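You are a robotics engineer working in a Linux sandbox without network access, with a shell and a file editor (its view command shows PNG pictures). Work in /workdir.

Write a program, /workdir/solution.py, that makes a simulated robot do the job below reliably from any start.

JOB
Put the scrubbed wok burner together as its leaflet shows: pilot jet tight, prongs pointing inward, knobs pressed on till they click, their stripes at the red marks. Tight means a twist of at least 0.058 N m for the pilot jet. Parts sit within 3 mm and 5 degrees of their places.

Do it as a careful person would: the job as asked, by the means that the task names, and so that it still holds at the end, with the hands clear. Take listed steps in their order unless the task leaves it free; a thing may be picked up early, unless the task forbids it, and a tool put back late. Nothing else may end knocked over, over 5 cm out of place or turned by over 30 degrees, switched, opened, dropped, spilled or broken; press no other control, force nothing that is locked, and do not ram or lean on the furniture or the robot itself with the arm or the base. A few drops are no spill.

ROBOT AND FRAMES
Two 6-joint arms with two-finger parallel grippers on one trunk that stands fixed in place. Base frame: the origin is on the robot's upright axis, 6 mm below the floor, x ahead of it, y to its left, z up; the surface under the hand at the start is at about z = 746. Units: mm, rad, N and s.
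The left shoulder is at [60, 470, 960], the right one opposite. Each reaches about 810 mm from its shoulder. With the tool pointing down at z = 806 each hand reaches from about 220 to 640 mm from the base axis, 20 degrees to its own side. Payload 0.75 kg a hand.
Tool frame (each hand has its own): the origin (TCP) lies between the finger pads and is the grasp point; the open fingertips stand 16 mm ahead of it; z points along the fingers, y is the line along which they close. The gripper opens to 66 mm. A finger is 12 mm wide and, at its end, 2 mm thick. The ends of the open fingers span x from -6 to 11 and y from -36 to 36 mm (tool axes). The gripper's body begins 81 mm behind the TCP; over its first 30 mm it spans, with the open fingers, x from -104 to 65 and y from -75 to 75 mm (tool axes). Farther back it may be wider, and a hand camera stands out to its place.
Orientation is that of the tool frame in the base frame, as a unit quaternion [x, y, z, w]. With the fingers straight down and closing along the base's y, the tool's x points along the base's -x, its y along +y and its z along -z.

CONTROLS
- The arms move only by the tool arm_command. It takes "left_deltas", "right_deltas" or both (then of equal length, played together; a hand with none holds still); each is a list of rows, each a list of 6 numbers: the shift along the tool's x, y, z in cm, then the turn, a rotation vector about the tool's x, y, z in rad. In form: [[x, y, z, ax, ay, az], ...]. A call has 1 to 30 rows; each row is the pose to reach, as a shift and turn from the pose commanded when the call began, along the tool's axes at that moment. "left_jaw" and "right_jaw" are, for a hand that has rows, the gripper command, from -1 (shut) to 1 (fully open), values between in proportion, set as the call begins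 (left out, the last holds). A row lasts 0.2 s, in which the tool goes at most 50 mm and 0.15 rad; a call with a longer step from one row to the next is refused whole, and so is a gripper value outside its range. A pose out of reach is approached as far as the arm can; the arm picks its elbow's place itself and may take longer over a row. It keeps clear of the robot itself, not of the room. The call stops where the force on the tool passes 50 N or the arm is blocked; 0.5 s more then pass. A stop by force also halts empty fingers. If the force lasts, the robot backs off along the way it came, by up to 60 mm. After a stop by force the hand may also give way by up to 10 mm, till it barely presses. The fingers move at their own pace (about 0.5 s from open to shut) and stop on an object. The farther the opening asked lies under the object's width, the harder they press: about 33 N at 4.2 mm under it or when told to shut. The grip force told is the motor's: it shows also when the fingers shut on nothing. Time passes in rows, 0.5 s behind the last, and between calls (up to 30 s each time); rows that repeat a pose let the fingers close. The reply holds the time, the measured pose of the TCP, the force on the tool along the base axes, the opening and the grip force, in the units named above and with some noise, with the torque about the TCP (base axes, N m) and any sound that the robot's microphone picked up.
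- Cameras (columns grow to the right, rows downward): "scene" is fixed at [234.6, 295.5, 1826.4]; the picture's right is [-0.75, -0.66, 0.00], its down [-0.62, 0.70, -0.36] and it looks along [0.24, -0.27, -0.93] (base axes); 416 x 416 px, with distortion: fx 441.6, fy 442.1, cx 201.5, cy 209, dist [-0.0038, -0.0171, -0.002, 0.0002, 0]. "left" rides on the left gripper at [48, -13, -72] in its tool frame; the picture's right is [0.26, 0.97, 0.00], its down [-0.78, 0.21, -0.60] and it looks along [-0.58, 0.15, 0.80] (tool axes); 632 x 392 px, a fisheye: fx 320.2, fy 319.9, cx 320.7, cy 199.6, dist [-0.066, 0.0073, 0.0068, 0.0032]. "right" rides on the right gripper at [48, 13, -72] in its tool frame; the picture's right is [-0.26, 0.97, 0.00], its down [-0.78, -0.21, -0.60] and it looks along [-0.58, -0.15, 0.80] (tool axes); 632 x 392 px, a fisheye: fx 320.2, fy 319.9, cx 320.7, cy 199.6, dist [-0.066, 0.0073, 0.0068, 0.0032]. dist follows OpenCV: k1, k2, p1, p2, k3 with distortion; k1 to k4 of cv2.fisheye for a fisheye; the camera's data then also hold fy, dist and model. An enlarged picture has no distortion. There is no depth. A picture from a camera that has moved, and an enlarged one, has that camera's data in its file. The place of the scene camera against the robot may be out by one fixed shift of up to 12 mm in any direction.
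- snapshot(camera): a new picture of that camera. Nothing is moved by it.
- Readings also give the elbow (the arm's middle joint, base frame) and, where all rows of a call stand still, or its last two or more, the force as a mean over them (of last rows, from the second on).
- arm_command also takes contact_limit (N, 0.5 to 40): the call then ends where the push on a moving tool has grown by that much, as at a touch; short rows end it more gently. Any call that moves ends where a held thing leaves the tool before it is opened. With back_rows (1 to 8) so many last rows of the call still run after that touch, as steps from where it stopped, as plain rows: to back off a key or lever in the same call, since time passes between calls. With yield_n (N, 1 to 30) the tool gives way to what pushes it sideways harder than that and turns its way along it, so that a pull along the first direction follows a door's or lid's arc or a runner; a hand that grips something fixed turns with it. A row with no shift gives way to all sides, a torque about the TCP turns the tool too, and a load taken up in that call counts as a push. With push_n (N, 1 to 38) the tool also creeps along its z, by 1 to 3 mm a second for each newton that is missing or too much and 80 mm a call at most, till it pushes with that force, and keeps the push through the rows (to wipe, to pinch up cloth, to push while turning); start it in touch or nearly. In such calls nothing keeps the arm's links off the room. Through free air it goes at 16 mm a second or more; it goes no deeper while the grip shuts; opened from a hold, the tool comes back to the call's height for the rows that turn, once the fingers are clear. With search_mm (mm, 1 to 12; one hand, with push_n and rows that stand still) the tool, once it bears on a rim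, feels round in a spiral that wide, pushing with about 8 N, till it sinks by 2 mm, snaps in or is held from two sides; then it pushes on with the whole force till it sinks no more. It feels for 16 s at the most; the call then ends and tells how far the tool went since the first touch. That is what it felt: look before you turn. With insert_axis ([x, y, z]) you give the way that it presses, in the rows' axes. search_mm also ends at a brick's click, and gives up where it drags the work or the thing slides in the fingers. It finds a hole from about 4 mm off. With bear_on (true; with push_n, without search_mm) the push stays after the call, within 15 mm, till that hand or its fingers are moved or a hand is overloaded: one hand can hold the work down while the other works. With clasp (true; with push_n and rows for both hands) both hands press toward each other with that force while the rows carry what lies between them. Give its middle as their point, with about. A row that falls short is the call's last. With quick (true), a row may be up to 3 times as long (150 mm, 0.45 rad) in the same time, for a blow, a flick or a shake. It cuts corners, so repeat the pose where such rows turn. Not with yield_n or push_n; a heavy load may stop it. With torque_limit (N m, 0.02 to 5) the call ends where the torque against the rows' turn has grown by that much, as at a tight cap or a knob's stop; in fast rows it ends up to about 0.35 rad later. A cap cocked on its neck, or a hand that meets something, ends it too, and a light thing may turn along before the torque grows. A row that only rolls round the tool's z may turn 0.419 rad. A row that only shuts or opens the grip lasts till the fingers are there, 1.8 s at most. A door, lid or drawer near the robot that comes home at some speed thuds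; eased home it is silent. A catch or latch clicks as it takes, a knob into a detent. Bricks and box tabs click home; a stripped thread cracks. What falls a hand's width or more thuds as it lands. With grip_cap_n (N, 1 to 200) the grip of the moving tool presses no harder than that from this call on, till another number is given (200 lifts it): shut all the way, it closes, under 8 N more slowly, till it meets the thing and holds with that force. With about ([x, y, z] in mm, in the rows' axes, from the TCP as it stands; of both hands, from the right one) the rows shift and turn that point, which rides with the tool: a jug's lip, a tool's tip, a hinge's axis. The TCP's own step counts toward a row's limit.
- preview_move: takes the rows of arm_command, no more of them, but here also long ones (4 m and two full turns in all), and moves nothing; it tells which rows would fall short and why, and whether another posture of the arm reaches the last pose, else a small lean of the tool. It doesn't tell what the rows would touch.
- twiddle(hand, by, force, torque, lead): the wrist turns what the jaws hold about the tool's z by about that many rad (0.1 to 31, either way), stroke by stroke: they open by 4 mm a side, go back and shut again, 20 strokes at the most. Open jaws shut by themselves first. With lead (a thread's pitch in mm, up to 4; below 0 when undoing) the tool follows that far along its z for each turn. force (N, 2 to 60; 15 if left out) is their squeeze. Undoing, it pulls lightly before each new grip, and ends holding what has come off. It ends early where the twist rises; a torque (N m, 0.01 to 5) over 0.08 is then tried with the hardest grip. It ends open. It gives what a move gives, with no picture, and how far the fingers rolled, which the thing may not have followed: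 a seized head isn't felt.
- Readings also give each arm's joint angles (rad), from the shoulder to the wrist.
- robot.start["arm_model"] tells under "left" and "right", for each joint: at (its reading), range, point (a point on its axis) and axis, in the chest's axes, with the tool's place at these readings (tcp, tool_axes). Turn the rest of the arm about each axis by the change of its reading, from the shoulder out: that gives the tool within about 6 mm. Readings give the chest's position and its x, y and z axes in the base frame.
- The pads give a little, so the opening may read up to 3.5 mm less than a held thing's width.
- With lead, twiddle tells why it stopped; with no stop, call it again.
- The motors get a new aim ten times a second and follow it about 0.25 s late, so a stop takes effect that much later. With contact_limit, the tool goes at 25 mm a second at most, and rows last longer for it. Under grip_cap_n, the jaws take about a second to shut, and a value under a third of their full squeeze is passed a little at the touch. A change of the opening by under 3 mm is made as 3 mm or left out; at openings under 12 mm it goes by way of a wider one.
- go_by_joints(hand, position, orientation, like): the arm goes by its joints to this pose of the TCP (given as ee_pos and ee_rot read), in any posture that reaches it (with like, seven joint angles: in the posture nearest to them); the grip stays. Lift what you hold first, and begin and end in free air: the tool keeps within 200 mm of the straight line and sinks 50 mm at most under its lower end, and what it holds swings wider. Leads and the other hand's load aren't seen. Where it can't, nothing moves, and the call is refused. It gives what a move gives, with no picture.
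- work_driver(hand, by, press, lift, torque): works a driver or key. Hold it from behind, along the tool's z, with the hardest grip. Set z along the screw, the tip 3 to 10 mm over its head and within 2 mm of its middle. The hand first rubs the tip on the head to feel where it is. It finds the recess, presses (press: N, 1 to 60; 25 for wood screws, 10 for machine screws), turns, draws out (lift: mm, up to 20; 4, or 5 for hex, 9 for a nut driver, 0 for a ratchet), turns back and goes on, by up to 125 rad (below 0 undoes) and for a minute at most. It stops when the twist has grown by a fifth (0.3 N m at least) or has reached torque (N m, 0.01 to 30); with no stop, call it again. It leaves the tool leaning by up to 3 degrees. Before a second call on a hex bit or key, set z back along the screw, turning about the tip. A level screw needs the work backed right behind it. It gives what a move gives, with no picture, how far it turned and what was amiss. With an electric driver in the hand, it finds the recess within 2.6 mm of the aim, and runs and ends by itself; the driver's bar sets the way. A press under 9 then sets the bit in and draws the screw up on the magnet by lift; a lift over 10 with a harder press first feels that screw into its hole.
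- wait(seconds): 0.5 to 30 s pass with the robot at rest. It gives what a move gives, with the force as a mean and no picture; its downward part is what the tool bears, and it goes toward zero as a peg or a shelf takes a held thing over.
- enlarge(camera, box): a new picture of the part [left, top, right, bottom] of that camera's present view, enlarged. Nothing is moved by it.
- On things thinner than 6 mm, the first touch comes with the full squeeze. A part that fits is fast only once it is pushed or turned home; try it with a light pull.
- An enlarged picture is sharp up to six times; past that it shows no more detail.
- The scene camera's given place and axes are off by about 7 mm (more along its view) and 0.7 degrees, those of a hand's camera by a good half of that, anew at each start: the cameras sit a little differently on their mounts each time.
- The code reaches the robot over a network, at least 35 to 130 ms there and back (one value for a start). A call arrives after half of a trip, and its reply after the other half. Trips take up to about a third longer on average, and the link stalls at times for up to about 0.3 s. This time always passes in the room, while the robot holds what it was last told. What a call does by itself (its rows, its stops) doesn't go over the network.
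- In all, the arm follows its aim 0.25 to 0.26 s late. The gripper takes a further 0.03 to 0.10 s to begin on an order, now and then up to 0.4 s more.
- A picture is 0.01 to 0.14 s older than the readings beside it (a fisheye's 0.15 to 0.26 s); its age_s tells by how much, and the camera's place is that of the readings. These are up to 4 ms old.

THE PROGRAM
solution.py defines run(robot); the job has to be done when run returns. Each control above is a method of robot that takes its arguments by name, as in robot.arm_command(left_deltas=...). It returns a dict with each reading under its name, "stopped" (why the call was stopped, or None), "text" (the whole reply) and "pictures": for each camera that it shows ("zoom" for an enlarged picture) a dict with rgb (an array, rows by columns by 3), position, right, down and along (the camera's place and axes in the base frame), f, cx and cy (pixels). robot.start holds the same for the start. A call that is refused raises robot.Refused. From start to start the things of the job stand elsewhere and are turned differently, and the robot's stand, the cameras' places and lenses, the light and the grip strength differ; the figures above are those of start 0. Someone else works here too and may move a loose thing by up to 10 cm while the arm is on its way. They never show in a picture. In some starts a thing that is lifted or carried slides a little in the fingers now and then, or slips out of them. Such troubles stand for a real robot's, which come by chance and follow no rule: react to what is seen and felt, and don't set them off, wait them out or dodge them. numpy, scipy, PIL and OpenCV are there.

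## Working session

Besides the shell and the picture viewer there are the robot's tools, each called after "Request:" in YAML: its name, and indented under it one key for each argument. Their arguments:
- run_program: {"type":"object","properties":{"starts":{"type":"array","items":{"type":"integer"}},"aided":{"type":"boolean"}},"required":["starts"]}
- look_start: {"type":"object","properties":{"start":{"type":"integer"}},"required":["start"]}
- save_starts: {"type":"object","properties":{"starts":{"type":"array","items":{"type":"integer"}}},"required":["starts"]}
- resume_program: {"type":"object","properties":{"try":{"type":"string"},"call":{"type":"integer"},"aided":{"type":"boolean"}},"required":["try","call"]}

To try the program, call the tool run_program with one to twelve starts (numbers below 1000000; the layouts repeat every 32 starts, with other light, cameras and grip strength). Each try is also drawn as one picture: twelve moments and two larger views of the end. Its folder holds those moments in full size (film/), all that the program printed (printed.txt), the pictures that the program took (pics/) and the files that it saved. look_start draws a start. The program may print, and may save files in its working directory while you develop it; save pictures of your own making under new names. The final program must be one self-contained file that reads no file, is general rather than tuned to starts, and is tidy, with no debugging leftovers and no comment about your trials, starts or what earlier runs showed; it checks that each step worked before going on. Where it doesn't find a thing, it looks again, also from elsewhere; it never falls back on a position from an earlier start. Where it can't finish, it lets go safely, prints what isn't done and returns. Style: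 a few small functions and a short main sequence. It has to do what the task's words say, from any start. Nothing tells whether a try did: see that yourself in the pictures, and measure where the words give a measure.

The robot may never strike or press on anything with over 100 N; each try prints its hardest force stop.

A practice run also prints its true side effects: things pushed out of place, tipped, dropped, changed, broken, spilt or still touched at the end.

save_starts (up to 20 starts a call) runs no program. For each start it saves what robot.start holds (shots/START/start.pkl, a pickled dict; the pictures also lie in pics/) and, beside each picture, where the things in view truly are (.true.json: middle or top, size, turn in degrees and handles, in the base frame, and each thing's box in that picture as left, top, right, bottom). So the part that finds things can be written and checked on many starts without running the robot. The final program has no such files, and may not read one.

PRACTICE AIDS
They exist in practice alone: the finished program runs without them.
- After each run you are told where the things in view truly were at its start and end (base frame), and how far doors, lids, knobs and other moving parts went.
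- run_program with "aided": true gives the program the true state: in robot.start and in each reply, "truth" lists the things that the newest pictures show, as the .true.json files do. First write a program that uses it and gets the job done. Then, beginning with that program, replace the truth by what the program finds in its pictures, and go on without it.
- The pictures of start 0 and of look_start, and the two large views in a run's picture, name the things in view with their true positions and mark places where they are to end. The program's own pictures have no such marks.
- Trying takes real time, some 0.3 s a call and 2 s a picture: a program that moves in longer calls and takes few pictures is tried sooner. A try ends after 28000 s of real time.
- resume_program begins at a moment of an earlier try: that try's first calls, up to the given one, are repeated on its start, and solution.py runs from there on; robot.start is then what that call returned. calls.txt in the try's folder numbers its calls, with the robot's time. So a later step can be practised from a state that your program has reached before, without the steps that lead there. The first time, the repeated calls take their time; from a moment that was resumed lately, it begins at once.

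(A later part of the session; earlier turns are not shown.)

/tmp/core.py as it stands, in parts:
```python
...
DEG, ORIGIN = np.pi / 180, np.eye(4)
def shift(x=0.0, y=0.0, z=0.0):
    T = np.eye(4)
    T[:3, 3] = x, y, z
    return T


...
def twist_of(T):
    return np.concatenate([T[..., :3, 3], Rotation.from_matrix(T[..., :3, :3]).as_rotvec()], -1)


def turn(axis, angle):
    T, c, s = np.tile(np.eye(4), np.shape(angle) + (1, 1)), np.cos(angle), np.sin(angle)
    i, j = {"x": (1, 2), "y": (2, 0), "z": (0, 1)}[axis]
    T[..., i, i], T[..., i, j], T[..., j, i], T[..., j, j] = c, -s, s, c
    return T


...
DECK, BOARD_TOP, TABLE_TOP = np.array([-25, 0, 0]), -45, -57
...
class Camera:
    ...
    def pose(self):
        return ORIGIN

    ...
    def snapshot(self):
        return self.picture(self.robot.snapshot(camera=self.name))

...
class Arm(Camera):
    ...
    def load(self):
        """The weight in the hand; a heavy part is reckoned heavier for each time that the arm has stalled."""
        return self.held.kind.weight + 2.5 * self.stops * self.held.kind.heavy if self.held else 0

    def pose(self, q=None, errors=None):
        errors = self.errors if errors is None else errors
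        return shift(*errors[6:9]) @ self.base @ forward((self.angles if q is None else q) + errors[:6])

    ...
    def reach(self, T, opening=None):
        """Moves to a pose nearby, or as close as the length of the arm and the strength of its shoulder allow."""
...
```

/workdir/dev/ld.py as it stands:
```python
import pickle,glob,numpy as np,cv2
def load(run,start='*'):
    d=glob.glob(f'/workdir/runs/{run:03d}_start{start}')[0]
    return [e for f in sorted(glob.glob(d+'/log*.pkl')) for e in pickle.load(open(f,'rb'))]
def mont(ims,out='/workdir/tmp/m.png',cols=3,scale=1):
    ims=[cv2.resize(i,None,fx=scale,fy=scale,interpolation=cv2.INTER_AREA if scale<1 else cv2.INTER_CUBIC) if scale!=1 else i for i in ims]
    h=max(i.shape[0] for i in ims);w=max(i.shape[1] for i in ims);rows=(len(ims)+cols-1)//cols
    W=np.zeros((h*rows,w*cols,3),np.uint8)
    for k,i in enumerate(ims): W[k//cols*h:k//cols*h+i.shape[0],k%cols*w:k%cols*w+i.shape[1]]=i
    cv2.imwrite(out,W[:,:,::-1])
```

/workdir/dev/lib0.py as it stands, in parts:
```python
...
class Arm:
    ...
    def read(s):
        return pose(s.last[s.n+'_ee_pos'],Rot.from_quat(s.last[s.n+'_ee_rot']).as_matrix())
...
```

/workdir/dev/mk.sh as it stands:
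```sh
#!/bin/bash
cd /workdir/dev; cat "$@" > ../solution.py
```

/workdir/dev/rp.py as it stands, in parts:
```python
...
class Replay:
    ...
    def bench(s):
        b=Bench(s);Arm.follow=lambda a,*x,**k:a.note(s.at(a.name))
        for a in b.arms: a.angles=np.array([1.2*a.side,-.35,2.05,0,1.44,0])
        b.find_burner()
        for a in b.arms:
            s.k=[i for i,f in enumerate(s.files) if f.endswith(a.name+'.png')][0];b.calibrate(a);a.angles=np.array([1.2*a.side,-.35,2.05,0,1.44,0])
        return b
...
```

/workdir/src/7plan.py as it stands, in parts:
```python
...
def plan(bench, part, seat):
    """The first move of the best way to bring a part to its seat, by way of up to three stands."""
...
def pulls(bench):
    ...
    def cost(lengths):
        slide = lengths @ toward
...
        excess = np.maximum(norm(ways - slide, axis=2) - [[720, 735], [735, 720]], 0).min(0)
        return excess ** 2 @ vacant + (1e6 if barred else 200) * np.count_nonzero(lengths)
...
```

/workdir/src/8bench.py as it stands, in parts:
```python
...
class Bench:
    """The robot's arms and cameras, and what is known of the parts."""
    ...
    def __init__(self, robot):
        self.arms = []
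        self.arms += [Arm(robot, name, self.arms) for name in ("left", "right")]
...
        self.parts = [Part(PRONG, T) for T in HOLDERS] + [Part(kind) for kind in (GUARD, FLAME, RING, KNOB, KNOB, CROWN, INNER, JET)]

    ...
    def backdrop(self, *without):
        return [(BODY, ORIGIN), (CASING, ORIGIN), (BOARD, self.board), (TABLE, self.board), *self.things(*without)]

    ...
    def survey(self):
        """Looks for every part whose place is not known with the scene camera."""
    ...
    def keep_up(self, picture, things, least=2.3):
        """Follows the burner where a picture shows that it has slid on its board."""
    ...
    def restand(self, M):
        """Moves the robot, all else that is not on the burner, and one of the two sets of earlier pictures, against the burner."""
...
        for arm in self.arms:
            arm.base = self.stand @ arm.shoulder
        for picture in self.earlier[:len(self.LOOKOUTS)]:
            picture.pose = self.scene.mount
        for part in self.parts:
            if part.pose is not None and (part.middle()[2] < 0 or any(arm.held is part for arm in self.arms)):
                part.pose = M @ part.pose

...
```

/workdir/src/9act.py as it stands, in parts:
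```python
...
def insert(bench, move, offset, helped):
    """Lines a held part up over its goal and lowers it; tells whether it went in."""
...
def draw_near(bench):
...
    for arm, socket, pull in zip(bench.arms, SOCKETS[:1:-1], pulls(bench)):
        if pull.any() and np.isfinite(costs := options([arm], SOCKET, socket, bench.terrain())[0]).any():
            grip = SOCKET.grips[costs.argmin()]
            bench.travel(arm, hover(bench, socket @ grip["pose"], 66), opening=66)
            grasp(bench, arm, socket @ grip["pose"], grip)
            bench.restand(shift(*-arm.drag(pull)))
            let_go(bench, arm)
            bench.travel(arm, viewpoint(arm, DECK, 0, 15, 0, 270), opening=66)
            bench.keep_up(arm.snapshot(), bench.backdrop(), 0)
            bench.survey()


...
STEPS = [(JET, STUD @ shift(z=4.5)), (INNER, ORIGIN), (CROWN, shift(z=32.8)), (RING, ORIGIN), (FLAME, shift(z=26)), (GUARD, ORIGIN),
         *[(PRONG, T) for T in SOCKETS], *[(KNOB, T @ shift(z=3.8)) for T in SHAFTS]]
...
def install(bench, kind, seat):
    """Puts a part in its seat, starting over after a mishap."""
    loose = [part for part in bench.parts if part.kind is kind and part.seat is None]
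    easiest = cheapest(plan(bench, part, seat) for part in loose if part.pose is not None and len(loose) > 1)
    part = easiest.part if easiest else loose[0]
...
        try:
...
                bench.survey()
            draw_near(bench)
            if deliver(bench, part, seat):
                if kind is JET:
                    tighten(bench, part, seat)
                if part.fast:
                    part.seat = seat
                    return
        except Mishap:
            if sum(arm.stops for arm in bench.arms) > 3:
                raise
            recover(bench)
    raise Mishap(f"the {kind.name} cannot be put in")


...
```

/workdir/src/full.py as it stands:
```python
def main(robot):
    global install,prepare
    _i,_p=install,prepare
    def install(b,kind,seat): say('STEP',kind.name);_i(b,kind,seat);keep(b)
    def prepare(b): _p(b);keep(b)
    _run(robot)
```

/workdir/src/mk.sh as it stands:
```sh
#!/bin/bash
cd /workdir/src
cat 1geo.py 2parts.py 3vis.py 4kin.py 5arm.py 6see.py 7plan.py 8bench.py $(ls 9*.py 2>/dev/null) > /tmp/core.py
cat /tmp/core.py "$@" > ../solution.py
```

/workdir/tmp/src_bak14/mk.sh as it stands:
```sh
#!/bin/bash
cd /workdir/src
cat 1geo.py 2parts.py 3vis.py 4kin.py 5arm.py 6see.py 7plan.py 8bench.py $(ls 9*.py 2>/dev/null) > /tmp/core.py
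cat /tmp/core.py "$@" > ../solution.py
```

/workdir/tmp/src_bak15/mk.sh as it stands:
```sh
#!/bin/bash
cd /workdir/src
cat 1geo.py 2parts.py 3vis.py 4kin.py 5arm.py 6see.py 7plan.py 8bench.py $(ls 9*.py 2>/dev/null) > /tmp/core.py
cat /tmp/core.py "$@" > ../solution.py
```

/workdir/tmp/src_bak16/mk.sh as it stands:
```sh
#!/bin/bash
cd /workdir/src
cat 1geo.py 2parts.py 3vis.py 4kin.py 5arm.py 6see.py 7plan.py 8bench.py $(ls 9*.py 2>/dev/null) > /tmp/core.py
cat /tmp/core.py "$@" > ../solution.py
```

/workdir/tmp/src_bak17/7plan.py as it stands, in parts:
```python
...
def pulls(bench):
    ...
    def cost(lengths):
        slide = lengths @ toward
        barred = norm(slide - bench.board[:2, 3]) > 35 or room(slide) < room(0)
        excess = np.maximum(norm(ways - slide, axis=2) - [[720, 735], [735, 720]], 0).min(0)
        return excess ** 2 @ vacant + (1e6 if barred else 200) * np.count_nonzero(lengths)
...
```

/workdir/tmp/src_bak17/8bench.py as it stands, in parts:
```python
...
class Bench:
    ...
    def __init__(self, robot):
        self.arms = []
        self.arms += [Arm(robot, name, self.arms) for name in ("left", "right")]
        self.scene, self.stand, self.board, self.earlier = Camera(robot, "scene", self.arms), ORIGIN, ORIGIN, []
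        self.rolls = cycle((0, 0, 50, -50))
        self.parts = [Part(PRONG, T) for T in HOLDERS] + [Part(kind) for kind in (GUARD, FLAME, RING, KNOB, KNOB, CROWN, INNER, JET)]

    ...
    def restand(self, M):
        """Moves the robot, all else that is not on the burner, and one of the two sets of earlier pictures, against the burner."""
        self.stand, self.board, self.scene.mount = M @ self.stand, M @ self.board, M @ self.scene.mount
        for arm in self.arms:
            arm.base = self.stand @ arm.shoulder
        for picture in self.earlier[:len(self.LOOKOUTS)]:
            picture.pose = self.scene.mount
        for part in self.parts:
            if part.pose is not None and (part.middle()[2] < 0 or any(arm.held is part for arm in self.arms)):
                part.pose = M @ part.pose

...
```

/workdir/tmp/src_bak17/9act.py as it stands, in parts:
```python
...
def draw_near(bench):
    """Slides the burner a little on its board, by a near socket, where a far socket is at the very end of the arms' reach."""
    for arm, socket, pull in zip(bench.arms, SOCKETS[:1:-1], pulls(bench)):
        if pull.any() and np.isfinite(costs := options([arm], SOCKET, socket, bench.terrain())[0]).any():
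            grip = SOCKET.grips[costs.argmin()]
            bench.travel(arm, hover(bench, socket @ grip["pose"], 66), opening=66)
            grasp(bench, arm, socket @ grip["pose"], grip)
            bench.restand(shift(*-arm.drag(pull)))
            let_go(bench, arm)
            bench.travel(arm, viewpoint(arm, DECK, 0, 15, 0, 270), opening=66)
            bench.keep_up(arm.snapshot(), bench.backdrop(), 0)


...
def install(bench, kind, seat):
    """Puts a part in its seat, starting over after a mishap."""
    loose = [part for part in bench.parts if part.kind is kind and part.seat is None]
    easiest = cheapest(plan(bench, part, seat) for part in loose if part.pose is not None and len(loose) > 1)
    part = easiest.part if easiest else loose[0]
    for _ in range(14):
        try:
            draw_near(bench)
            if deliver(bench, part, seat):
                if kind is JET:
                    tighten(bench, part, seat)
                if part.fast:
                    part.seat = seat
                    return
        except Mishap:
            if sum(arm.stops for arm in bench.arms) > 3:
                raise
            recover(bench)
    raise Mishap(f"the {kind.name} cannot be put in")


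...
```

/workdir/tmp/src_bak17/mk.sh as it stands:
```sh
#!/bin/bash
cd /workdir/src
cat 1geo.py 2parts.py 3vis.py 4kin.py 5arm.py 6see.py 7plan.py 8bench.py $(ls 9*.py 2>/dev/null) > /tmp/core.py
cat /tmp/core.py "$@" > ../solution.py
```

View /workdir/tmp/m.png

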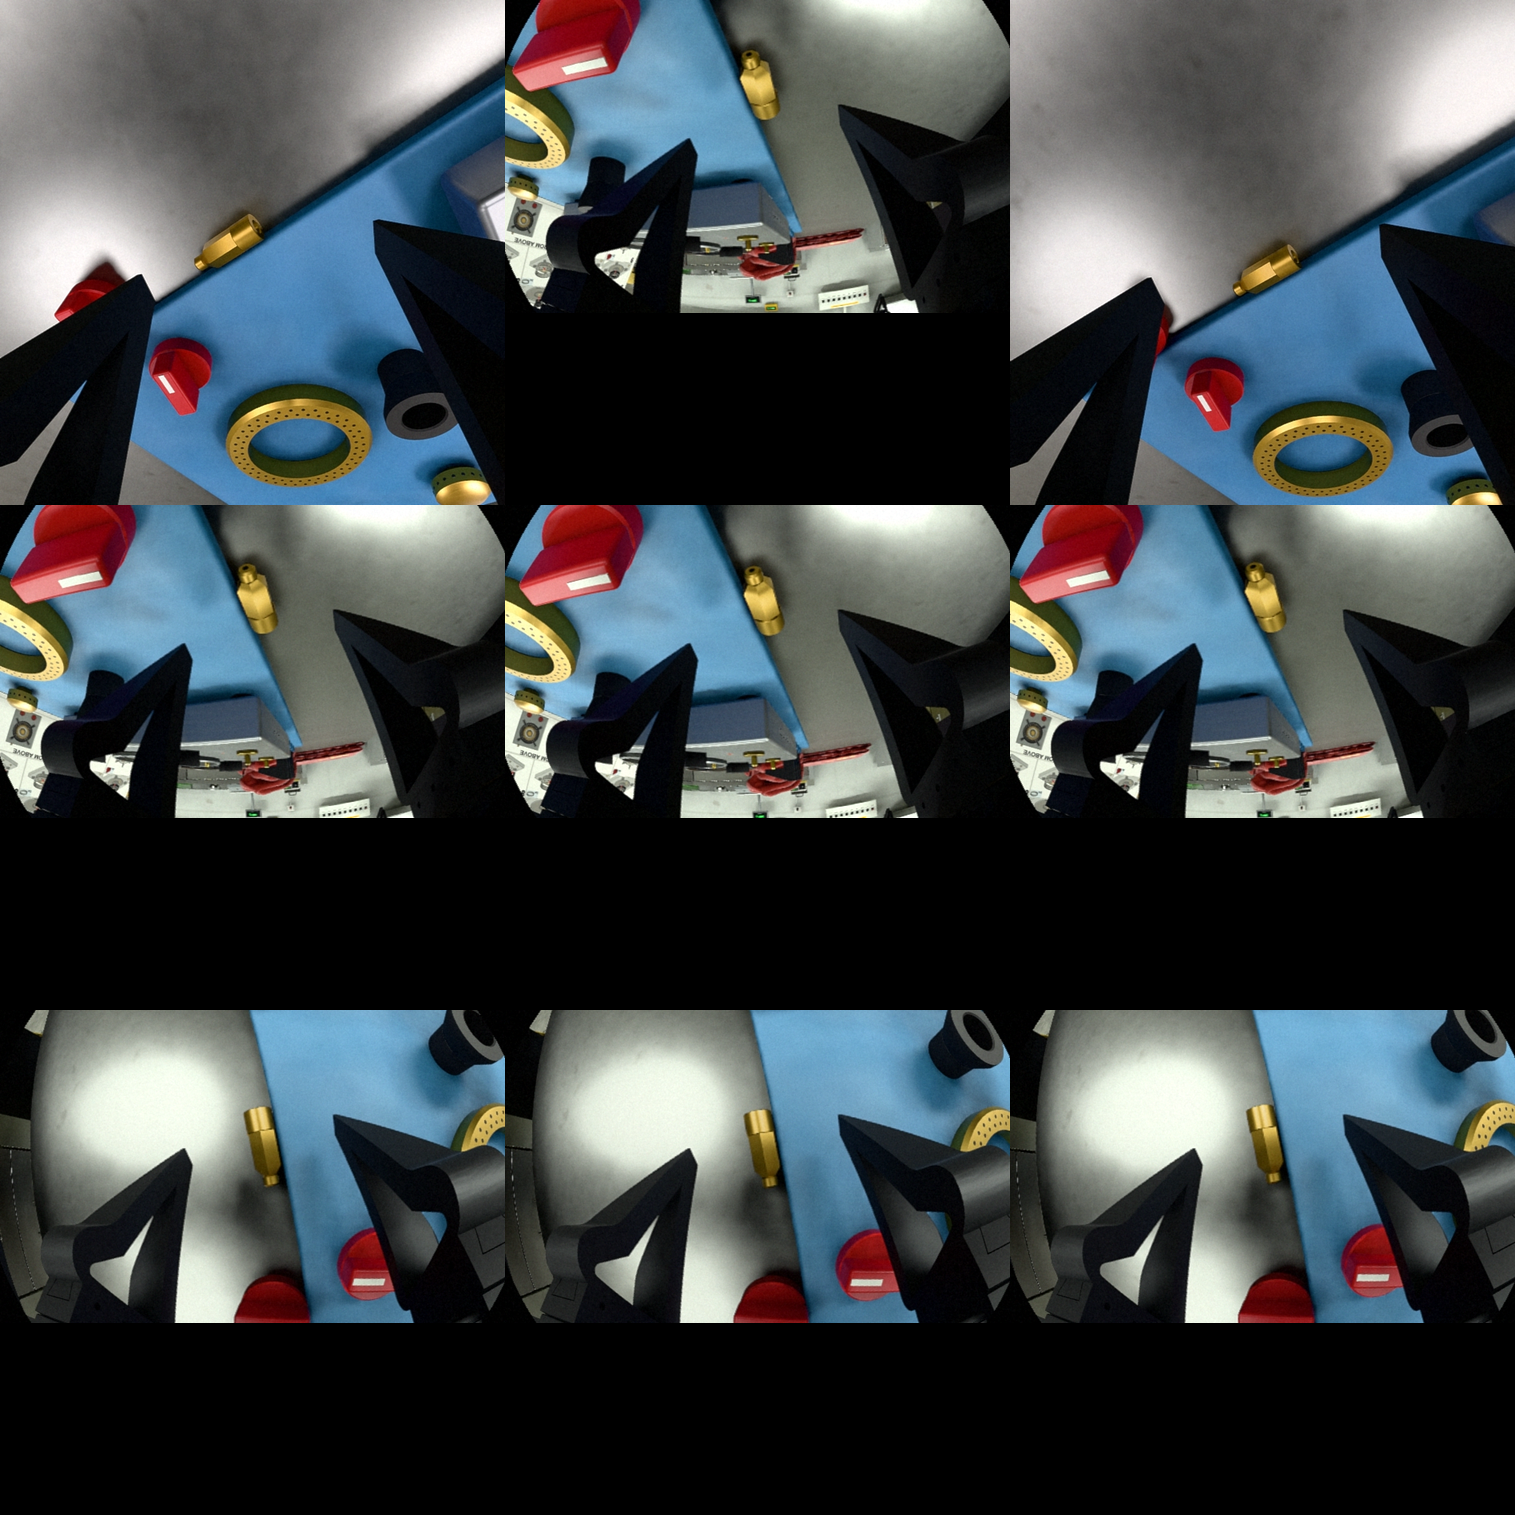

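```bash
cd /workdir && diff -rq src tmp/src_bak17; python3 - <<'E'
import sys;sys.path.insert(0,'dev');from ed import *
if 'self.home' not in open('8bench.py').read():
    sub('8bench.py','''        self.scene, self.stand, self.board, self.earlier = Camera(robot, "scene", self.arms), ORIGIN, ORIGIN, []
        self.rolls = cycle((0, 0, 50, -50))
''','''        self.scene, self.earlier, self.rolls = Camera(robot, "scene", self.arms), [], cycle((0, 0, 50, -50))
        self.stand = self.board = self.home = ORIGIN
''')
    sub('8bench.py','''        self.stand, self.board, self.scene.mount = M @ self.stand, M @ self.board, M @ self.scene.mount
''','''        self.stand, self.board, self.home, self.scene.mount = M @ [self.stand, self.board, self.home, self.scene.mount]
''')
    sub('7plan.py','norm(slide - bench.board[:2, 3]) > 35','norm(slide - bench.home[:2, 3]) > 35')
    sub('9act.py','''            bench.keep_up(arm.snapshot(), bench.backdrop(), 0)
''','''            bench.keep_up(arm.snapshot(), bench.backdrop(), 0)
            bench.survey()
''')
    sub('9act.py','''"""Slides the burner a little on its board, by a near socket, where a far socket is at the very end of the arms' reach."""''',
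     '''"""Slides the burner a little, by a near socket, where a far socket is at the very end of the arms' reach; its board may come along."""''')
    sub('9act.py','''    for _ in range(14):
        try:
            draw_near(bench)
''','''    for attempt in range(14):
        try:
            if attempt in (5, 9):
                bench.survey()
            draw_near(bench)
''')
E
src/mk.sh && cd dev && cat > j9.py <<'E'
from util import *
class R: pass
r=R();r.start=pickle.load(open('/workdir/runs/061_start348/start.pkl','rb'));k=pickle.load(open('/workdir/runs/061_start348/k0056.pkl','rb'))
b=Bench(r)
for a,x in zip(b.arms,k['arms']): a.__dict__.update(x)
b.stand=inv(shift(625,-108,790)@turn('z',-4*DEG));b.restand(ORIGIN)
jet=b.parts[-1]
for y in (-195,-60,100):
  for gap in (-2,-1,0,1,2,4):
    out=[]
    for s in (1,-1):
        jet.pose=shift(-187-gap,y,TABLE_TOP+7)@turn('x',s*np.pi/2)@shift(z=-20)
        m=plan(b,jet,STEPS[0][1]);out.append(m and (m.arm.name,m.grip['width'],round(m.cost,1),m.last,round(np.degrees(np.arccos(-(jet.pose@m.hold)[2,2])))))
    print(y,gap,out)
E
python3 j9.py
```

```text
-195 -2 [('right', 40, np.float64(31.0), False, 40), ('right', 40, np.float64(31.0), False, 40)]
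-195 -1 [('right', 40, np.float64(27.2), False, 50), ('right', 40, np.float64(27.2), False, 50)]
-195 0 [('right', 40, np.float64(17.3), False, 30), ('right', 40, np.float64(17.3), False, 30)]
-195 1 [('right', 40, np.float64(17.0), False, 30), ('right', 40, np.float64(17.0), False, 30)]
-195 2 [('right', 40, np.float64(14.5), False, 10), ('right', 40, np.float64(14.5), False, 10)]
-195 4 [('right', 40, np.float64(13.9), False, 0), ('right', 40, np.float64(13.9), False, 0)]
-60 -2 [('right', 40, np.float64(28.9), False, 40), ('right', 40, np.float64(28.9), False, 40)]
-60 -1 [('right', 40, np.float64(24.6), False, 50), ('right', 40, np.float64(24.6), False, 50)]
-60 0 [('right', 40, np.float64(15.1), False, 30), ('right', 40, np.float64(15.1), False, 30)]
-60 1 [('right', 40, np.float64(14.8), False, 30), ('right', 40, np.float64(14.8), False, 30)]
-60 2 [('right', 40, np.float64(13.9), False, 10), ('right', 40, np.float64(13.9), False, 10)]
-60 4 [('right', 40, np.float64(13.7), False, 10), ('right', 40, np.float64(13.7), False, 10)]
100 -2 [('right', 40, np.float64(28.6), False, 40), ('right', 40, np.float64(28.6), False, 40)]
100 -1 [('right', 40, np.float64(24.6), False, 50), ('right', 40, np.float64(24.6), False, 50)]
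100 0 [('right', 40, np.float64(14.6), False, 30), ('right', 40, np.float64(14.6), False, 30)]
100 1 [('right', 40, np.float64(14.3), False, 30), ('right', 40, np.float64(14.3), False, 30)]
100 2 [('left', 40, np.float64(14.0), False, 20), ('left', 40, np.float64(14.0), False, 20)]
100 4 [('left', 40, np.float64(13.7), False, 20), ('right', 40, np.float64(13.7), False, 20)]
```

```bash
cd /workdir && diff -r src tmp/src_bak17; src/mk.sh dbg.py full.py
```

```text
diff -r src/7plan.py tmp/src_bak17/7plan.py
191c191
<         barred = norm(slide - bench.home[:2, 3]) > 35 or room(slide) < room(0)
---
>         barred = norm(slide - bench.board[:2, 3]) > 35 or room(slide) < room(0)
diff -r src/8bench.py tmp/src_bak17/8bench.py
36,37c36,37
<         self.scene, self.earlier, self.rolls = Camera(robot, "scene", self.arms), [], cycle((0, 0, 50, -50))
<         self.stand = self.board = self.home = ORIGIN
---
>         self.scene, self.stand, self.board, self.earlier = Camera(robot, "scene", self.arms), ORIGIN, ORIGIN, []
>         self.rolls = cycle((0, 0, 50, -50))
154c154
<         self.stand, self.board, self.home, self.scene.mount = M @ [self.stand, self.board, self.home, self.scene.mount]
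---
>         self.stand, self.board, self.scene.mount = M @ self.stand, M @ self.board, M @ self.scene.mount
diff -r src/9act.py tmp/src_bak17/9act.py
225c225
<     """Slides the burner a little, by a near socket, where a far socket is at the very end of the arms' reach; its board may come along."""
---
>     """Slides the burner a little on its board, by a near socket, where a far socket is at the very end of the arms' reach."""
235d234
<             bench.survey()
322c321
<     for attempt in range(14):
---
>     for _ in range(14):
324,325d322
<             if attempt in (5, 9):
<                 bench.survey()
```

Request:
run_program:
  starts: [411,393,395]
  aided: true

```text
start 411: the program ran to its end; ended at 1588 s after 1207 calls; force stops 0; side effects: none; picture: runs/066_start411/film.png
truly, at the start (base frame, mm): inner burner middle [583.0, -271.0, 764.0], turned -93.0 degrees; flame crown middle [724.0, -293.0, 756.0], turned 63.0 degrees; burner ring middle [772.0, -422.0, 761.0], turned 86.0 degrees; flame ring middle [597.0, -363.0, 752.0], turned -4.0 degrees; wind guard middle [682.0, 146.0, 767.0], turned 74.0 degrees; wok prong middle [538.0, 233.0, 785.0], turned -93.0 degrees; wok prong middle [535.0, 181.0, 785.0], turned -93.0 degrees; wok prong middle [532.0, 129.0, 785.0], turned -93.0 degrees; wok prong middle [530.0, 77.0, 785.0], turned -93.0 degrees; pilot jet middle [443.0, -301.0, 740.0], turned -65.0 degrees; gas knob middle [489.0, -377.0, 759.0], turned 69.0 degrees; gas knob middle [416.0, -392.0, 747.0], turned -101.0 degrees; wok burner body middle [630.0, -108.0, 776.0], turned -93.0 degrees; burner board middle [637.0, -108.0, 745.0], turned -93.0 degrees
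truly, at the end (base frame, mm): inner burner middle [616.0, -105.0, 809.0], turned 162.0 degrees; flame crown middle [616.0, -104.0, 833.0], turned 40.0 degrees; burner ring middle [616.0, -107.0, 806.0], turned 114.0 degrees; flame ring middle [615.0, -108.0, 823.0], turned -98.0 degrees; wind guard middle [614.0, -106.0, 812.0], turned -18.0 degrees; wok prong middle [562.0, -43.0, 830.0], turned -139.0 degrees; wok prong middle [552.0, -160.0, 830.0], turned -50.0 degrees; wok prong middle [671.0, -170.0, 830.0], turned 40.0 degrees; wok prong middle [680.0, -52.0, 830.0], turned 131.0 degrees; pilot jet middle [552.0, -101.0, 812.0], turned -176.0 degrees; gas knob middle [489.0, -46.0, 808.0], turned -95.0 degrees; gas knob middle [481.0, -145.0, 808.0], turned -94.0 degrees
real 2062 s

start 393: the program ran to its end; ended at 1708 s after 1145 calls; force stops 0; side effects: none; picture: runs/066_start393/film.png
truly, at the start (base frame, mm): inner burner middle [540.0, -154.0, 781.0], turned 16.0 degrees; flame crown middle [610.0, -137.0, 772.0], turned -164.0 degrees; burner ring middle [674.0, -284.0, 777.0], turned -97.0 degrees; flame ring middle [540.0, -268.0, 769.0], turned -97.0 degrees; wind guard middle [661.0, 243.0, 784.0], turned 169.0 degrees; wok prong middle [534.0, 363.0, 802.0], turned -97.0 degrees; wok prong middle [527.0, 311.0, 802.0], turned -97.0 degrees; wok prong middle [521.0, 259.0, 802.0], turned -97.0 degrees; wok prong middle [515.0, 208.0, 802.0], turned -97.0 degrees; pilot jet middle [394.0, -150.0, 756.0], turned -146.0 degrees; gas knob middle [397.0, -228.0, 771.0], turned 42.0 degrees; gas knob middle [379.0, -301.0, 764.0], turned -69.0 degrees; wok burner body middle [602.0, 17.0, 792.0], turned -97.0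 degrees; burner board middle [610.0, 16.0, 762.0], turned -97.0 degrees
truly, at the end (base frame, mm): inner burner middle [595.0, 37.0, 826.0], turned -39.0 degrees; flame crown middle [595.0, 37.0, 849.0], turned -122.0 degrees; burner ring middle [594.0, 38.0, 822.0], turned 64.0 degrees; flame ring middle [593.0, 38.0, 840.0], turned -165.0 degrees; wind guard middle [595.0, 37.0, 829.0], turned 153.0 degrees; wok prong middle [528.0, -15.0, 847.0], turned -51.0 degrees; wok prong middle [660.0, 90.0, 847.0], turned 129.0 degrees; wok prong middle [542.0, 103.0, 847.0], turned -142.0 degrees; wok prong middle [646.0, -28.0, 847.0], turned 39.0 degrees; pilot jet middle [530.0, 45.0, 829.0], turned -177.0 degrees; gas knob middle [458.0, 2.0, 825.0], turned -95.0 degrees; gas knob middle [469.0, 102.0, 825.0], turned -96.0 degrees; folded staff t-shirt middle [489.0, 827.0, 778.0], turned -96.0 degrees; folded staff t-shirt middle [483.0, 822.0, 758.0], turned -98.0 degrees
real 2026 s

start 395: the program ran to its end; ended at 1175 s after 849 calls; force stops 0; side effects: none; picture: runs/066_start395/film.png
truly, at the start (base frame, mm): inner burner middle [495.0, -215.0, 775.0], turned -94.0 degrees; flame crown middle [631.0, -255.0, 766.0], turned -71.0 degrees; burner ring middle [666.0, -399.0, 771.0], turned -23.0 degrees; flame ring middle [510.0, -428.0, 761.0], turned -13.0 degrees; wind guard middle [591.0, 196.0, 778.0], turned 169.0 degrees; wok prong middle [459.0, 289.0, 796.0], turned -94.0 degrees; wok prong middle [455.0, 237.0, 796.0], turned -94.0 degrees; wok prong middle [451.0, 185.0, 796.0], turned -94.0 degrees; wok prong middle [448.0, 133.0, 796.0], turned -94.0 degrees; pilot jet middle [379.0, -174.0, 762.0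], turned -170.0 degrees; gas knob middle [375.0, -223.0, 770.0], turned -29.0 degrees; gas knob middle [442.0, -311.0, 770.0], turned -94.0 degrees; wok burner body middle [544.0, -54.0, 786.0], turned -94.0 degrees; burner board middle [552.0, -54.0, 756.0], turned -94.0 degrees
truly, at the end (base frame, mm): inner burner middle [539.0, -37.0, 820.0], turned 136.0 degrees; flame crown middle [539.0, -36.0, 843.0], turned -116.0 degrees; burner ring middle [540.0, -39.0, 816.0], turned -42.0 degrees; flame ring middle [540.0, -38.0, 834.0], turned 159.0 degrees; wind guard middle [540.0, -38.0, 823.0], turned -145.0 degrees; wok prong middle [485.0, 24.0, 841.0], turned -139.0 degrees; wok prong middle [603.0, 17.0, 841.0], turned 132.0 degrees; wok prong middle [478.0, -93.0, 841.0], turned -48.0 degrees; wok prong middle [596.0, -100.0, 841.0], turned 41.0 degrees; pilot jet middle [476.0, -34.0, 823.0], turned -161.0 degrees; gas knob middle [406.0, -80.0, 819.0], turned -94.0 degrees; gas knob middle [412.0, 20.0, 819.0], turned -94.0 degrees; staff t-shirt middle [539.0, 481.0, 786.0], its own corners (two of the hem, then the upper outer ends) [[445.0, 479.0, 747.0], [551.0, 499.0, 744.0], [450.0, 358.0, 754.0], [474.0, 545.0, 744.0]], the middle of its top edge [648.0, 440.0, 747.0], 12% lying open
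real 1613 s
```

```bash
cd /workdir; src/mk.sh; for s in 411 393 395; do echo "== $s"; grep -E "MISHAP|!!|drag|pick |STEP" runs/066_start$s/log.txt | grep -v "STEP wok\|STEP gas" | cut -c1-170 | head -48; done
```

```text
== 411
[56] STEP pilot jet
[70]   drag n=2 [-14.9  11.8] [-15.6  11.8] [16.5, -17.6, -7.7]
[107]   drag n=2 [-16.2  -9.9] [-19.7  -8.9] [15.7, 11.8, -8.0]
[123] pick pilot jet right slant 95 up w 14 op 66.0 cost 8.3 stand [-260.    -0.   -49.5] time 160.2 real 198
[157] pick pilot jet right slant 50 up w 14 op 65.5 cost 3.8 last [-64.    0.    4.5] time 209.4 real 261
[328] STEP inner burner
[331] pick inner burner right slant 30 up w 42 op 66.0 cost 0.7 last [ 0. -0. -0.] time 474.4 real 659
[377] STEP flame crown
[380] pick flame crown right slant 30 up w 42 op 66.0 cost 0.7 last [-0.   0.  32.8] time 540.4 real 737
[415] STEP burner ring
[418] pick burner ring right slant 25 up w 22 op 65.9 cost 1.6 last [-0.  0. -0.] time 599.5 real 802
[463] STEP flame ring
[466] pick flame ring right slant 25 up w 16 op 65.7 cost 0.7 last [ 0.  0. 26.] time 669.4 real 900
[510] STEP wind guard
[513] pick wind guard left slant 25 up w 4 op 66.0 cost 10.3 stand [-274.4   80.   -57. ] time 723.5 real 964
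[550] pick wind guard right slant 15 up w 4 op 65.9 cost 0.2 last [ 0. -0.  0.] time 779.5 real 1041
[592] pick wok prong right slant 45 up w 55 op 13.0 cost 33.0 stand [-71.4 -71.4   0. ] time 822.7 real 1113
[655] pick wok prong right slant 55 down w 12 op 64.4 cost 14.4 last [71.4 71.4  0. ] time 917.9 real 1227
[704] pick wok prong left slant 45 down w 12 op 65.7 cost 29.7 stand [-71.4  71.4   0. ] time 977.2 real 1316
[753] pick wok prong right slant 30 down w 55 op 65.9 cost 17.1 stand [-71.4 -71.4   0. ] time 1033.7 real 1394
[803] pick wok prong right slant 35 down w 55 op 64.5 cost 7.1 last [ 71.4 -71.4  -0. ] time 1090.5 real 1477
[861] pick wok prong left slant 40 down w 12 op 66.0 cost 27.6 stand [-71.4  71.4   0. ] time 1157.8 real 1560
[910] pick wok prong right slant 30 down w 55 op 64.5 cost 15.5 stand [-71.4 -71.4   0. ] time 1213.4 real 1618
[965] pick wok prong right slant 10 up w 55 op 64.5 cost 4.7 last [-71.4 -71.4   0. ] time 1275.5 real 1690
[1039] pick wok prong left slant 40 down w 12 op 66.0 cost 4.8 last [-71.4  71.4   0. ] time 1371.4 real 1782
[1093] pick gas knob right slant 15 up w 11 op 64.5 cost 0.0 last [-131.    50.     3.8] time 1443.0 real 1862
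[1139] !! None ['heard: snap']
[1147] pick gas knob right slant 5 up w 11 op 65.7 cost -0.1 last [-131.   -50.     3.8] time 1513.5 real 1961
[1181] !! None ['heard: snap']
[1186] STEP flame crown
[1189] STEP flame ring
[1190] STEP wind guard
== 393
[57] STEP pilot jet
[70]   drag n=2 [-28.8  16.1] [-29.6  17.8] [12.3, -9.0, -4.3]
[88] pick pilot jet right slant 50 up w 14 op 66.1 cost 4.1 last [-64.    0.    4.5] time 134.0 real 151
[227] STEP inner burner
[230] pick inner burner right slant 10 up w 42 op 66.1 cost 4.3 stand [-260. -160.  -57.] time 410.4 real 530
[265] pick inner burner left slant 35 up w 42 op 65.8 cost 1.5 last [ 0. -0.  0.] time 416.5 real 575
[313] STEP flame crown
[316] pick flame crown right slant 20 up w 42 op 66.1 cost 4.4 stand [-260. -160.  -57.] time 531.0 real 650
[326] MISHAP the flame crown is no longer there
[335] pick flame crown right slant 45 up w 42 op 66.1 cost 6.6 last [ 0.   0.  32.8] time 562.9 real 675
[349] !! stopped in row 4 (right hand): the held thing left the tool; the commanded pose is now the measured one ['stopped in row 4 (right hand): the held thing left the 
[351] MISHAP the right arm was stopped
[363] pick flame crown right slant 45 up w 42 op 65.8 cost 6.7 last [ 0.   0.  32.8] time 597.3 real 706
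[396] STEP burner ring
[399] pick burner ring right slant 15 up w 22 op 66.1 cost 4.1 stand [-260. -160.  -57.] time 647.7 real 759
[461] pick burner ring left slant 25 up w 22 op 66.1 cost 1.2 last [-0.  0. -0.] time 587.7 real 851
[502] STEP flame ring
[505] pick flame ring right slant 45 up w 16 op 65.8 cost 3.9 last [ 0.  0. 26.] time 813.9 real 934
[537] STEP wind guard
[540] pick wind guard left slant 25 up w 4 op 65.5 cost 4.2 last [-0.  0.  0.] time 866.6 real 998
[600] pick wok prong left slant 45 up w 55 op 65.5 cost 6.6 last [71.4 71.4  0. ] time 942.7 real 1092
[666] pick wok prong left slant 15 down w 12 op 64.7 cost 21.5 stand [-71.4  71.4   0. ] time 1031.4 real 1207
[728] pick wok prong right slant 55 down w 55 op 66.1 cost 14.4 last [ 71.4 -71.4   0. ] time 1106.0 real 1310
[751] !! stopped in row 5 (right hand): the held thing left the tool; the commanded pose is now the measured one ['stopped in row 5 (right hand): the held thing left the 
[753] MISHAP the right arm was stopped
[764] pick wok prong right slant 55 down w 55 op 66.1 cost 19.6 last [ 71.4 -71.4   0. ] time 1155.2 real 1350
[782] !! stopped in row 4 (right hand): the arm was blocked; the commanded pose is now the measured one ['stopped in row 4 (right hand): the arm was blocked; the commande
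[784] MISHAP the right arm was stopped
[805] pick wok prong right slant 50 down w 55 op 64.7 cost 8.7 last [ 71.4 -71.4   0. ] time 1221.8 real 1452
[867] pick wok prong left slant 35 down w 55 op 66.1 cost 5.5 last [-71.4 -71.4  -0. ] time 1301.2 real 1562
[915] pick wok prong left slant 15 down w 12 op 64.7 cost 0.9 last [-71.4  71.4   0. ] time 1364.0 real 1631
[978] pick gas knob right slant 10 up w 11 op 64.7 cost 2.7 stand [-260.  -80.  -57.] time 1451.0 real 1740
[1013] pick gas knob left slant 10 up w 11 op 65.5 cost -0.2 last [-131.    50.     3.8] time 1477.1 real 1778
[1059] !! None ['heard: snap']
[1067] pick gas knob right slant 40 up w 11 op 66.1 cost 1.6 last [-131.   -50.     3.8] time 1581.2 real 1869
[1113] !! None ['heard: snap']
[1118] STEP flame crown
[1123] STEP flame ring
[1124] STEP wind guard
== 395
[56] STEP pilot jet
[70]   drag n=2 [-20.3  16.2] [-21.   17.8] [9.2, -9.4, -9.3]
[88] pick pilot jet right slant 50 up w 14 op 65.9 cost 5.8 last [-64.   -0.    4.5] time 120.8 real 147
[228] STEP inner burner
[231] pick inner burner right slant 25 up w 42 op 65.9 cost 0.3 last [0. 0. 0.] time 351.5 real 514
[275] STEP flame crown
[278] pick flame crown right slant 25 up w 42 op 65.9 cost 0.3 last [ 0.   0.  32.8] time 415.0 real 600
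[311] STEP burner ring
[314] pick burner ring right slant 20 up w 22 op 65.9 cost 0.1 last [-0.  0. -0.] time 470.5 real 664
[370] STEP flame ring
[373] pick flame ring right slant 20 up w 16 op 65.9 cost 0.5 last [ 0.  0. 26.] time 558.0 real 765
[413] STEP wind guard
[416] pick wind guard left slant 30 up w 4 op 65.9 cost 2.1 last [0. 0. 0.] time 609.5 real 825
[460] pick wok prong left slant 45 up w 55 op 65.9 cost 7.0 last [71.4 71.4  0. ] time 668.9 real 907
[515] pick wok prong left slant 10 down w 12 op 64.4 cost 11.6 stand [-71.4  71.4  -0. ] time 742.8 real 1024
[574] pick wok prong right slant 30 down w 55 op 65.9 cost 4.7 last [ 71.4 -71.4   0. ] time 810.3 real 1126
[625] pick wok prong left slant 45 up w 55 op 65.9 cost 5.9 last [-71.4 -71.4   0. ] time 876.6 real 1221
[686] pick wok prong left slant 15 down w 12 op 64.4 cost 1.1 last [-71.4  71.4   0. ] time 965.9 real 1349
[742] pick gas knob right slant 20 up w 11 op 64.4 cost 1.3 last [-131.    50.     3.8] time 1031.0 real 1446
[776] !! None ['heard: snap']
[784] pick gas knob right slant 5 up w 11 op 65.9 cost -0.1 last [-131.   -50.     3.8] time 1088.0 real 1525
[819] !! None ['heard: snap']
[824] STEP flame crown
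[827] STEP flame ring
[828] STEP wind guard
```

```bash
cd /workdir/dev && python3 - <<'E'
from util import *
for s in (411,393,395):
  for f in sorted(glob.glob(f'/workdir/runs/066_start{s}/k*.pkl'))[:2]:
    k=pickle.load(open(f,'rb'));print(s,f[-9:],twist_of(k['board'])*[1,1,1,57,57,57])
E
sed -n '/STEP pilot/,/^\[157\]/p' ../runs/066_start411/log.txt | cut -c1-170 | head -30; sed -n 94,101p ../runs/065_start411/calls.txt; grep -A6 "STEP wind guard" ../runs/066_start{411,393,395}/log.txt -h | grep -E "^\[(8|11)[0-9][0-9]\]" | cut -c1-170
```

```text
411 k0056.pkl [0. 0. 0. 0. 0. 0.]
411 k0328.pkl [ 3.87 -0.71  0.   -0.   -0.    0.15]
393 k0057.pkl [0. 0. 0. 0. 0. 0.]
393 k0227.pkl [ 29.47 -18.45   0.    -0.     0.    -0.89]
395 k0056.pkl [0. 0. 0. 0. 0. 0.]
395 k0228.pkl [ 23.66 -15.58   0.    -0.    -0.    -0.74]
[56] STEP pilot jet
[66]   lower n=6 False F 0.3/0.5 [-0.9 -0.6  0.6] [-0.2  0.  -0.2] q [-0.74  1.27  0.63 -0.17  0.47  0.19]
[68]   jaws n=1 0 21.3 32.8
[70]   drag n=2 [-14.9  11.8] [-15.6  11.8] [16.5, -17.6, -7.7]
[72]   jaws n=1 31.3 31.3 0.0
[76]   SLID 0.68 [-0.5  1.6 -0.   0.  -0.   0.9]
[81]   SLID 0.79 [ 1.  -2.   0.   0.  -0.  -0.6]
[95]   lower n=6 False F 0.2/0.1 [-0.5 -0.5 -4.8] [-0.2  0.1  0. ] q [ 0.56  1.09  0.8  -0.03  1.09 -0.17]
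[103]   lower n=5 False F 0.7/0.8 [-0.3 -0.2 -0.4] [ 0.3  0.1 -0.1] q [ 0.56  1.08  0.8  -0.02  1.1  -0.17]
[105]   jaws n=1 0 21.3 33.5
[107]   drag n=2 [-16.2  -9.9] [-19.7  -8.9] [15.7, 11.8, -8.0]
[109]   jaws n=1 31.4 31.5 0.1
[113]   SLID 0.79 [ 3.1 -1.   0.  -0.  -0.  -1.8]
[123]   track pilot jet 0.37 moved [-6.8  4.  -0.7 -3.1 -2.3  1. ] sd [3.  1.8 2.1 5.7 5.8 5.6] at [-174.2 -188.   -50.7] t87.9 truth[-17.3  -6.1  -0.1] t92
[123]   search pilot jet 0.75 [-184.7 -190.1  -47.6] t94 truth[ 3.9 -0.8 -1. ] t92
[123]   rethink n=0 True
[123]   seated n=0 False [225.2 -52.1  93.9   0. ]
[123] pick pilot jet right slant 95 up w 14 op 66.0 cost 8.3 stand [-260.    -0.   -49.5] time 160.2 real 198
[126]   track pilot jet 0.79 moved [ 0.1 -0.3 -0.5 -1.6  0.  -0.5] sd [0.9 1.  1.5 2.2 2.2 1.2] at [-184.4 -190.4  -48.7] t92.3 truth[ 3.7 -0.5 -0.5] t92
[135]   lower n=7 True F 6.4/1.8 [0.5 0.8 1.1] [-0.8  0.1 -0.2] q [ 0.62  0.68  1.92 -0.84  0.41 -0.13]
[137]   jaws n=1 0 12.0 32.9
[137] carry pilot jet right slant 96 up w 14 op 12.0 cost 8.3 stand [-260.    -0.   -49.5] time 182.2 real 224
[139]   track pilot jet 0.80 moved [1.3 0.9 0.  0.7 9.7 0.1] sd [1.  1.  1.5 2.8 2.4 1.7] at [-183.9 -190.   -24.3] t92.8 truth[ 2.5 -1.1  1.3] t92
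[143]   track pilot jet 0.77 moved [-0.  -0.1 -0.4  1.6 -0.9  0.1] sd [0.7 0.9 1.1 2.2 2.2 1.1] at [-259.9    1.8  -17.8] t89.4 truth[ 0.5 -3.3 -0.4] t90
[149]   lower n=4 True F 7.0/1.5 [ 0.4 -0.5 10.6] [-0.1 -0.4 -0.1] q [0.91 1.09 1.   0.07 1.25 1.76]
[152]   jaws n=1 21.8 21.8 0.0
[154]   track pilot jet 0.75 moved [ 1.7 -0.1 -0.8  3.7 -2.1  0.2] sd [0.7 0.9 1.4 2.3 2.4 1.1] at [-258.2   -0.   -50.7] t88.9 truth[ 0.  -2.3  0.3] t90
[154]   seated n=0 False [194.6 -54.   90.    0. ]
[157]   track pilot jet 0.67 moved [ 0.3 -0.2 -0.1 -0.7 -1.7  1. ] sd [0.7 0.9 1.2 1.7 1.8 0.8] at [-258.     0.5  -49. ] t91.7 truth[-0.2 -2.8 -0.4] t90
94 129.0 s arm_command
95 130.4 s arm_command
96 131.3 s arm_command
97 131.4 s snapshot
98 134.0 s arm_command
99 135.0 s arm_command
100 135.0 s enlarge
101 145.3 s arm_command
[1190] STEP wind guard
[1191]   SLID 0.60 [ 1.5  0.3  0.   0.  -0.   0.1]
[1191]   lock 0.63 [ 1.4  0.2  0.2  0.2 -0.1  0.1] sd [0.2 0.2 0.3]
[1191]   track wind guard 0.66 moved [-0.4  0.7 -0.3 -0.   0.1 -0.8] sd [0.8 0.5 1.  0.3 0.3 1.3] at [-1.5 -0.4 -0.3] t0.1 truth[0.  0.8 0.3] t0
[1191]   seated n=0 True [ 1.3 -0.   0.   0. ]
[1191]   seated n=0 True [ 1.3 -0.   0.   0. ]
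[1191] KEPT
[1124] STEP wind guard
[1127]   SLID 0.42 [ 1.6 -2.8 -0.   0.  -0.  -0.3]
[1127]   SLID 0.43 [ 1.6 -2.8 -0.   0.  -0.  -0.3]
[1127]   lock 0.50 [ 0.8 -1.5  0.5  0.1 -0.1 -0.1] sd [0.2 0.1 0.3]
[1127]   track wind guard 0.68 moved [ 1.4 -0.  -0.  -0.5  0.  -0.1] sd [0.7 0.6 1.  0.3 0.3 1.3] at [ 0.8 -0.9 -0. ] t0.5 truth[ 0.9 -0.3  0. ] t0
[1127]   seated n=0 True [ 1.4 -0.   0.   0. ]
[1127]   seated n=0 True [ 1.4 -0.   0.   0. ]
[828] STEP wind guard
[829]   lock 0.77 [ 0.7 -0.   0.2  0.1 -0.2  0. ] sd [0.1 0.1 0.2]
[829]   track wind guard 0.62 moved [-0.2 -0.4 -0.3  0.2  0.1  0.4] sd [0.9 0.2 1.  0.3 0.3 1.3] at [-0.2  0.1 -0.3] t0.2 truth[ 0.7 -0.1  0.3] t0
[829]   seated n=0 True [ 0.3 -0.3  0.2  0. ]
[829]   seated n=0 True [ 0.3 -0.3  0.2  0. ]
[829] KEPT
[829] STEP wok prong
```

```bash
cd /workdir && src/mk.sh && cp solution.py tmp/solution_067.py && rm -rf tmp/src_bak18 && cp -r src tmp/src_bak18 && python3 -B -c "import solution" && grep -cE "pickle|open\(|truth" solution.py; tail -14 solution.py
```

```text
0
        install(bench, kind, seat)
    review(bench)


def run(robot):
    bench = Bench(robot)
    try:
        assemble(bench)
    except (Mishap, robot.Refused) as trouble:
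        recover(bench)
        print(f"Stopped because {trouble}. Not in place:", ", ".join(part.kind.name for part in bench.parts if part.seat is None))
    for arm in bench.arms:
        with suppress(Mishap):
            bench.park(arm, .6)
```

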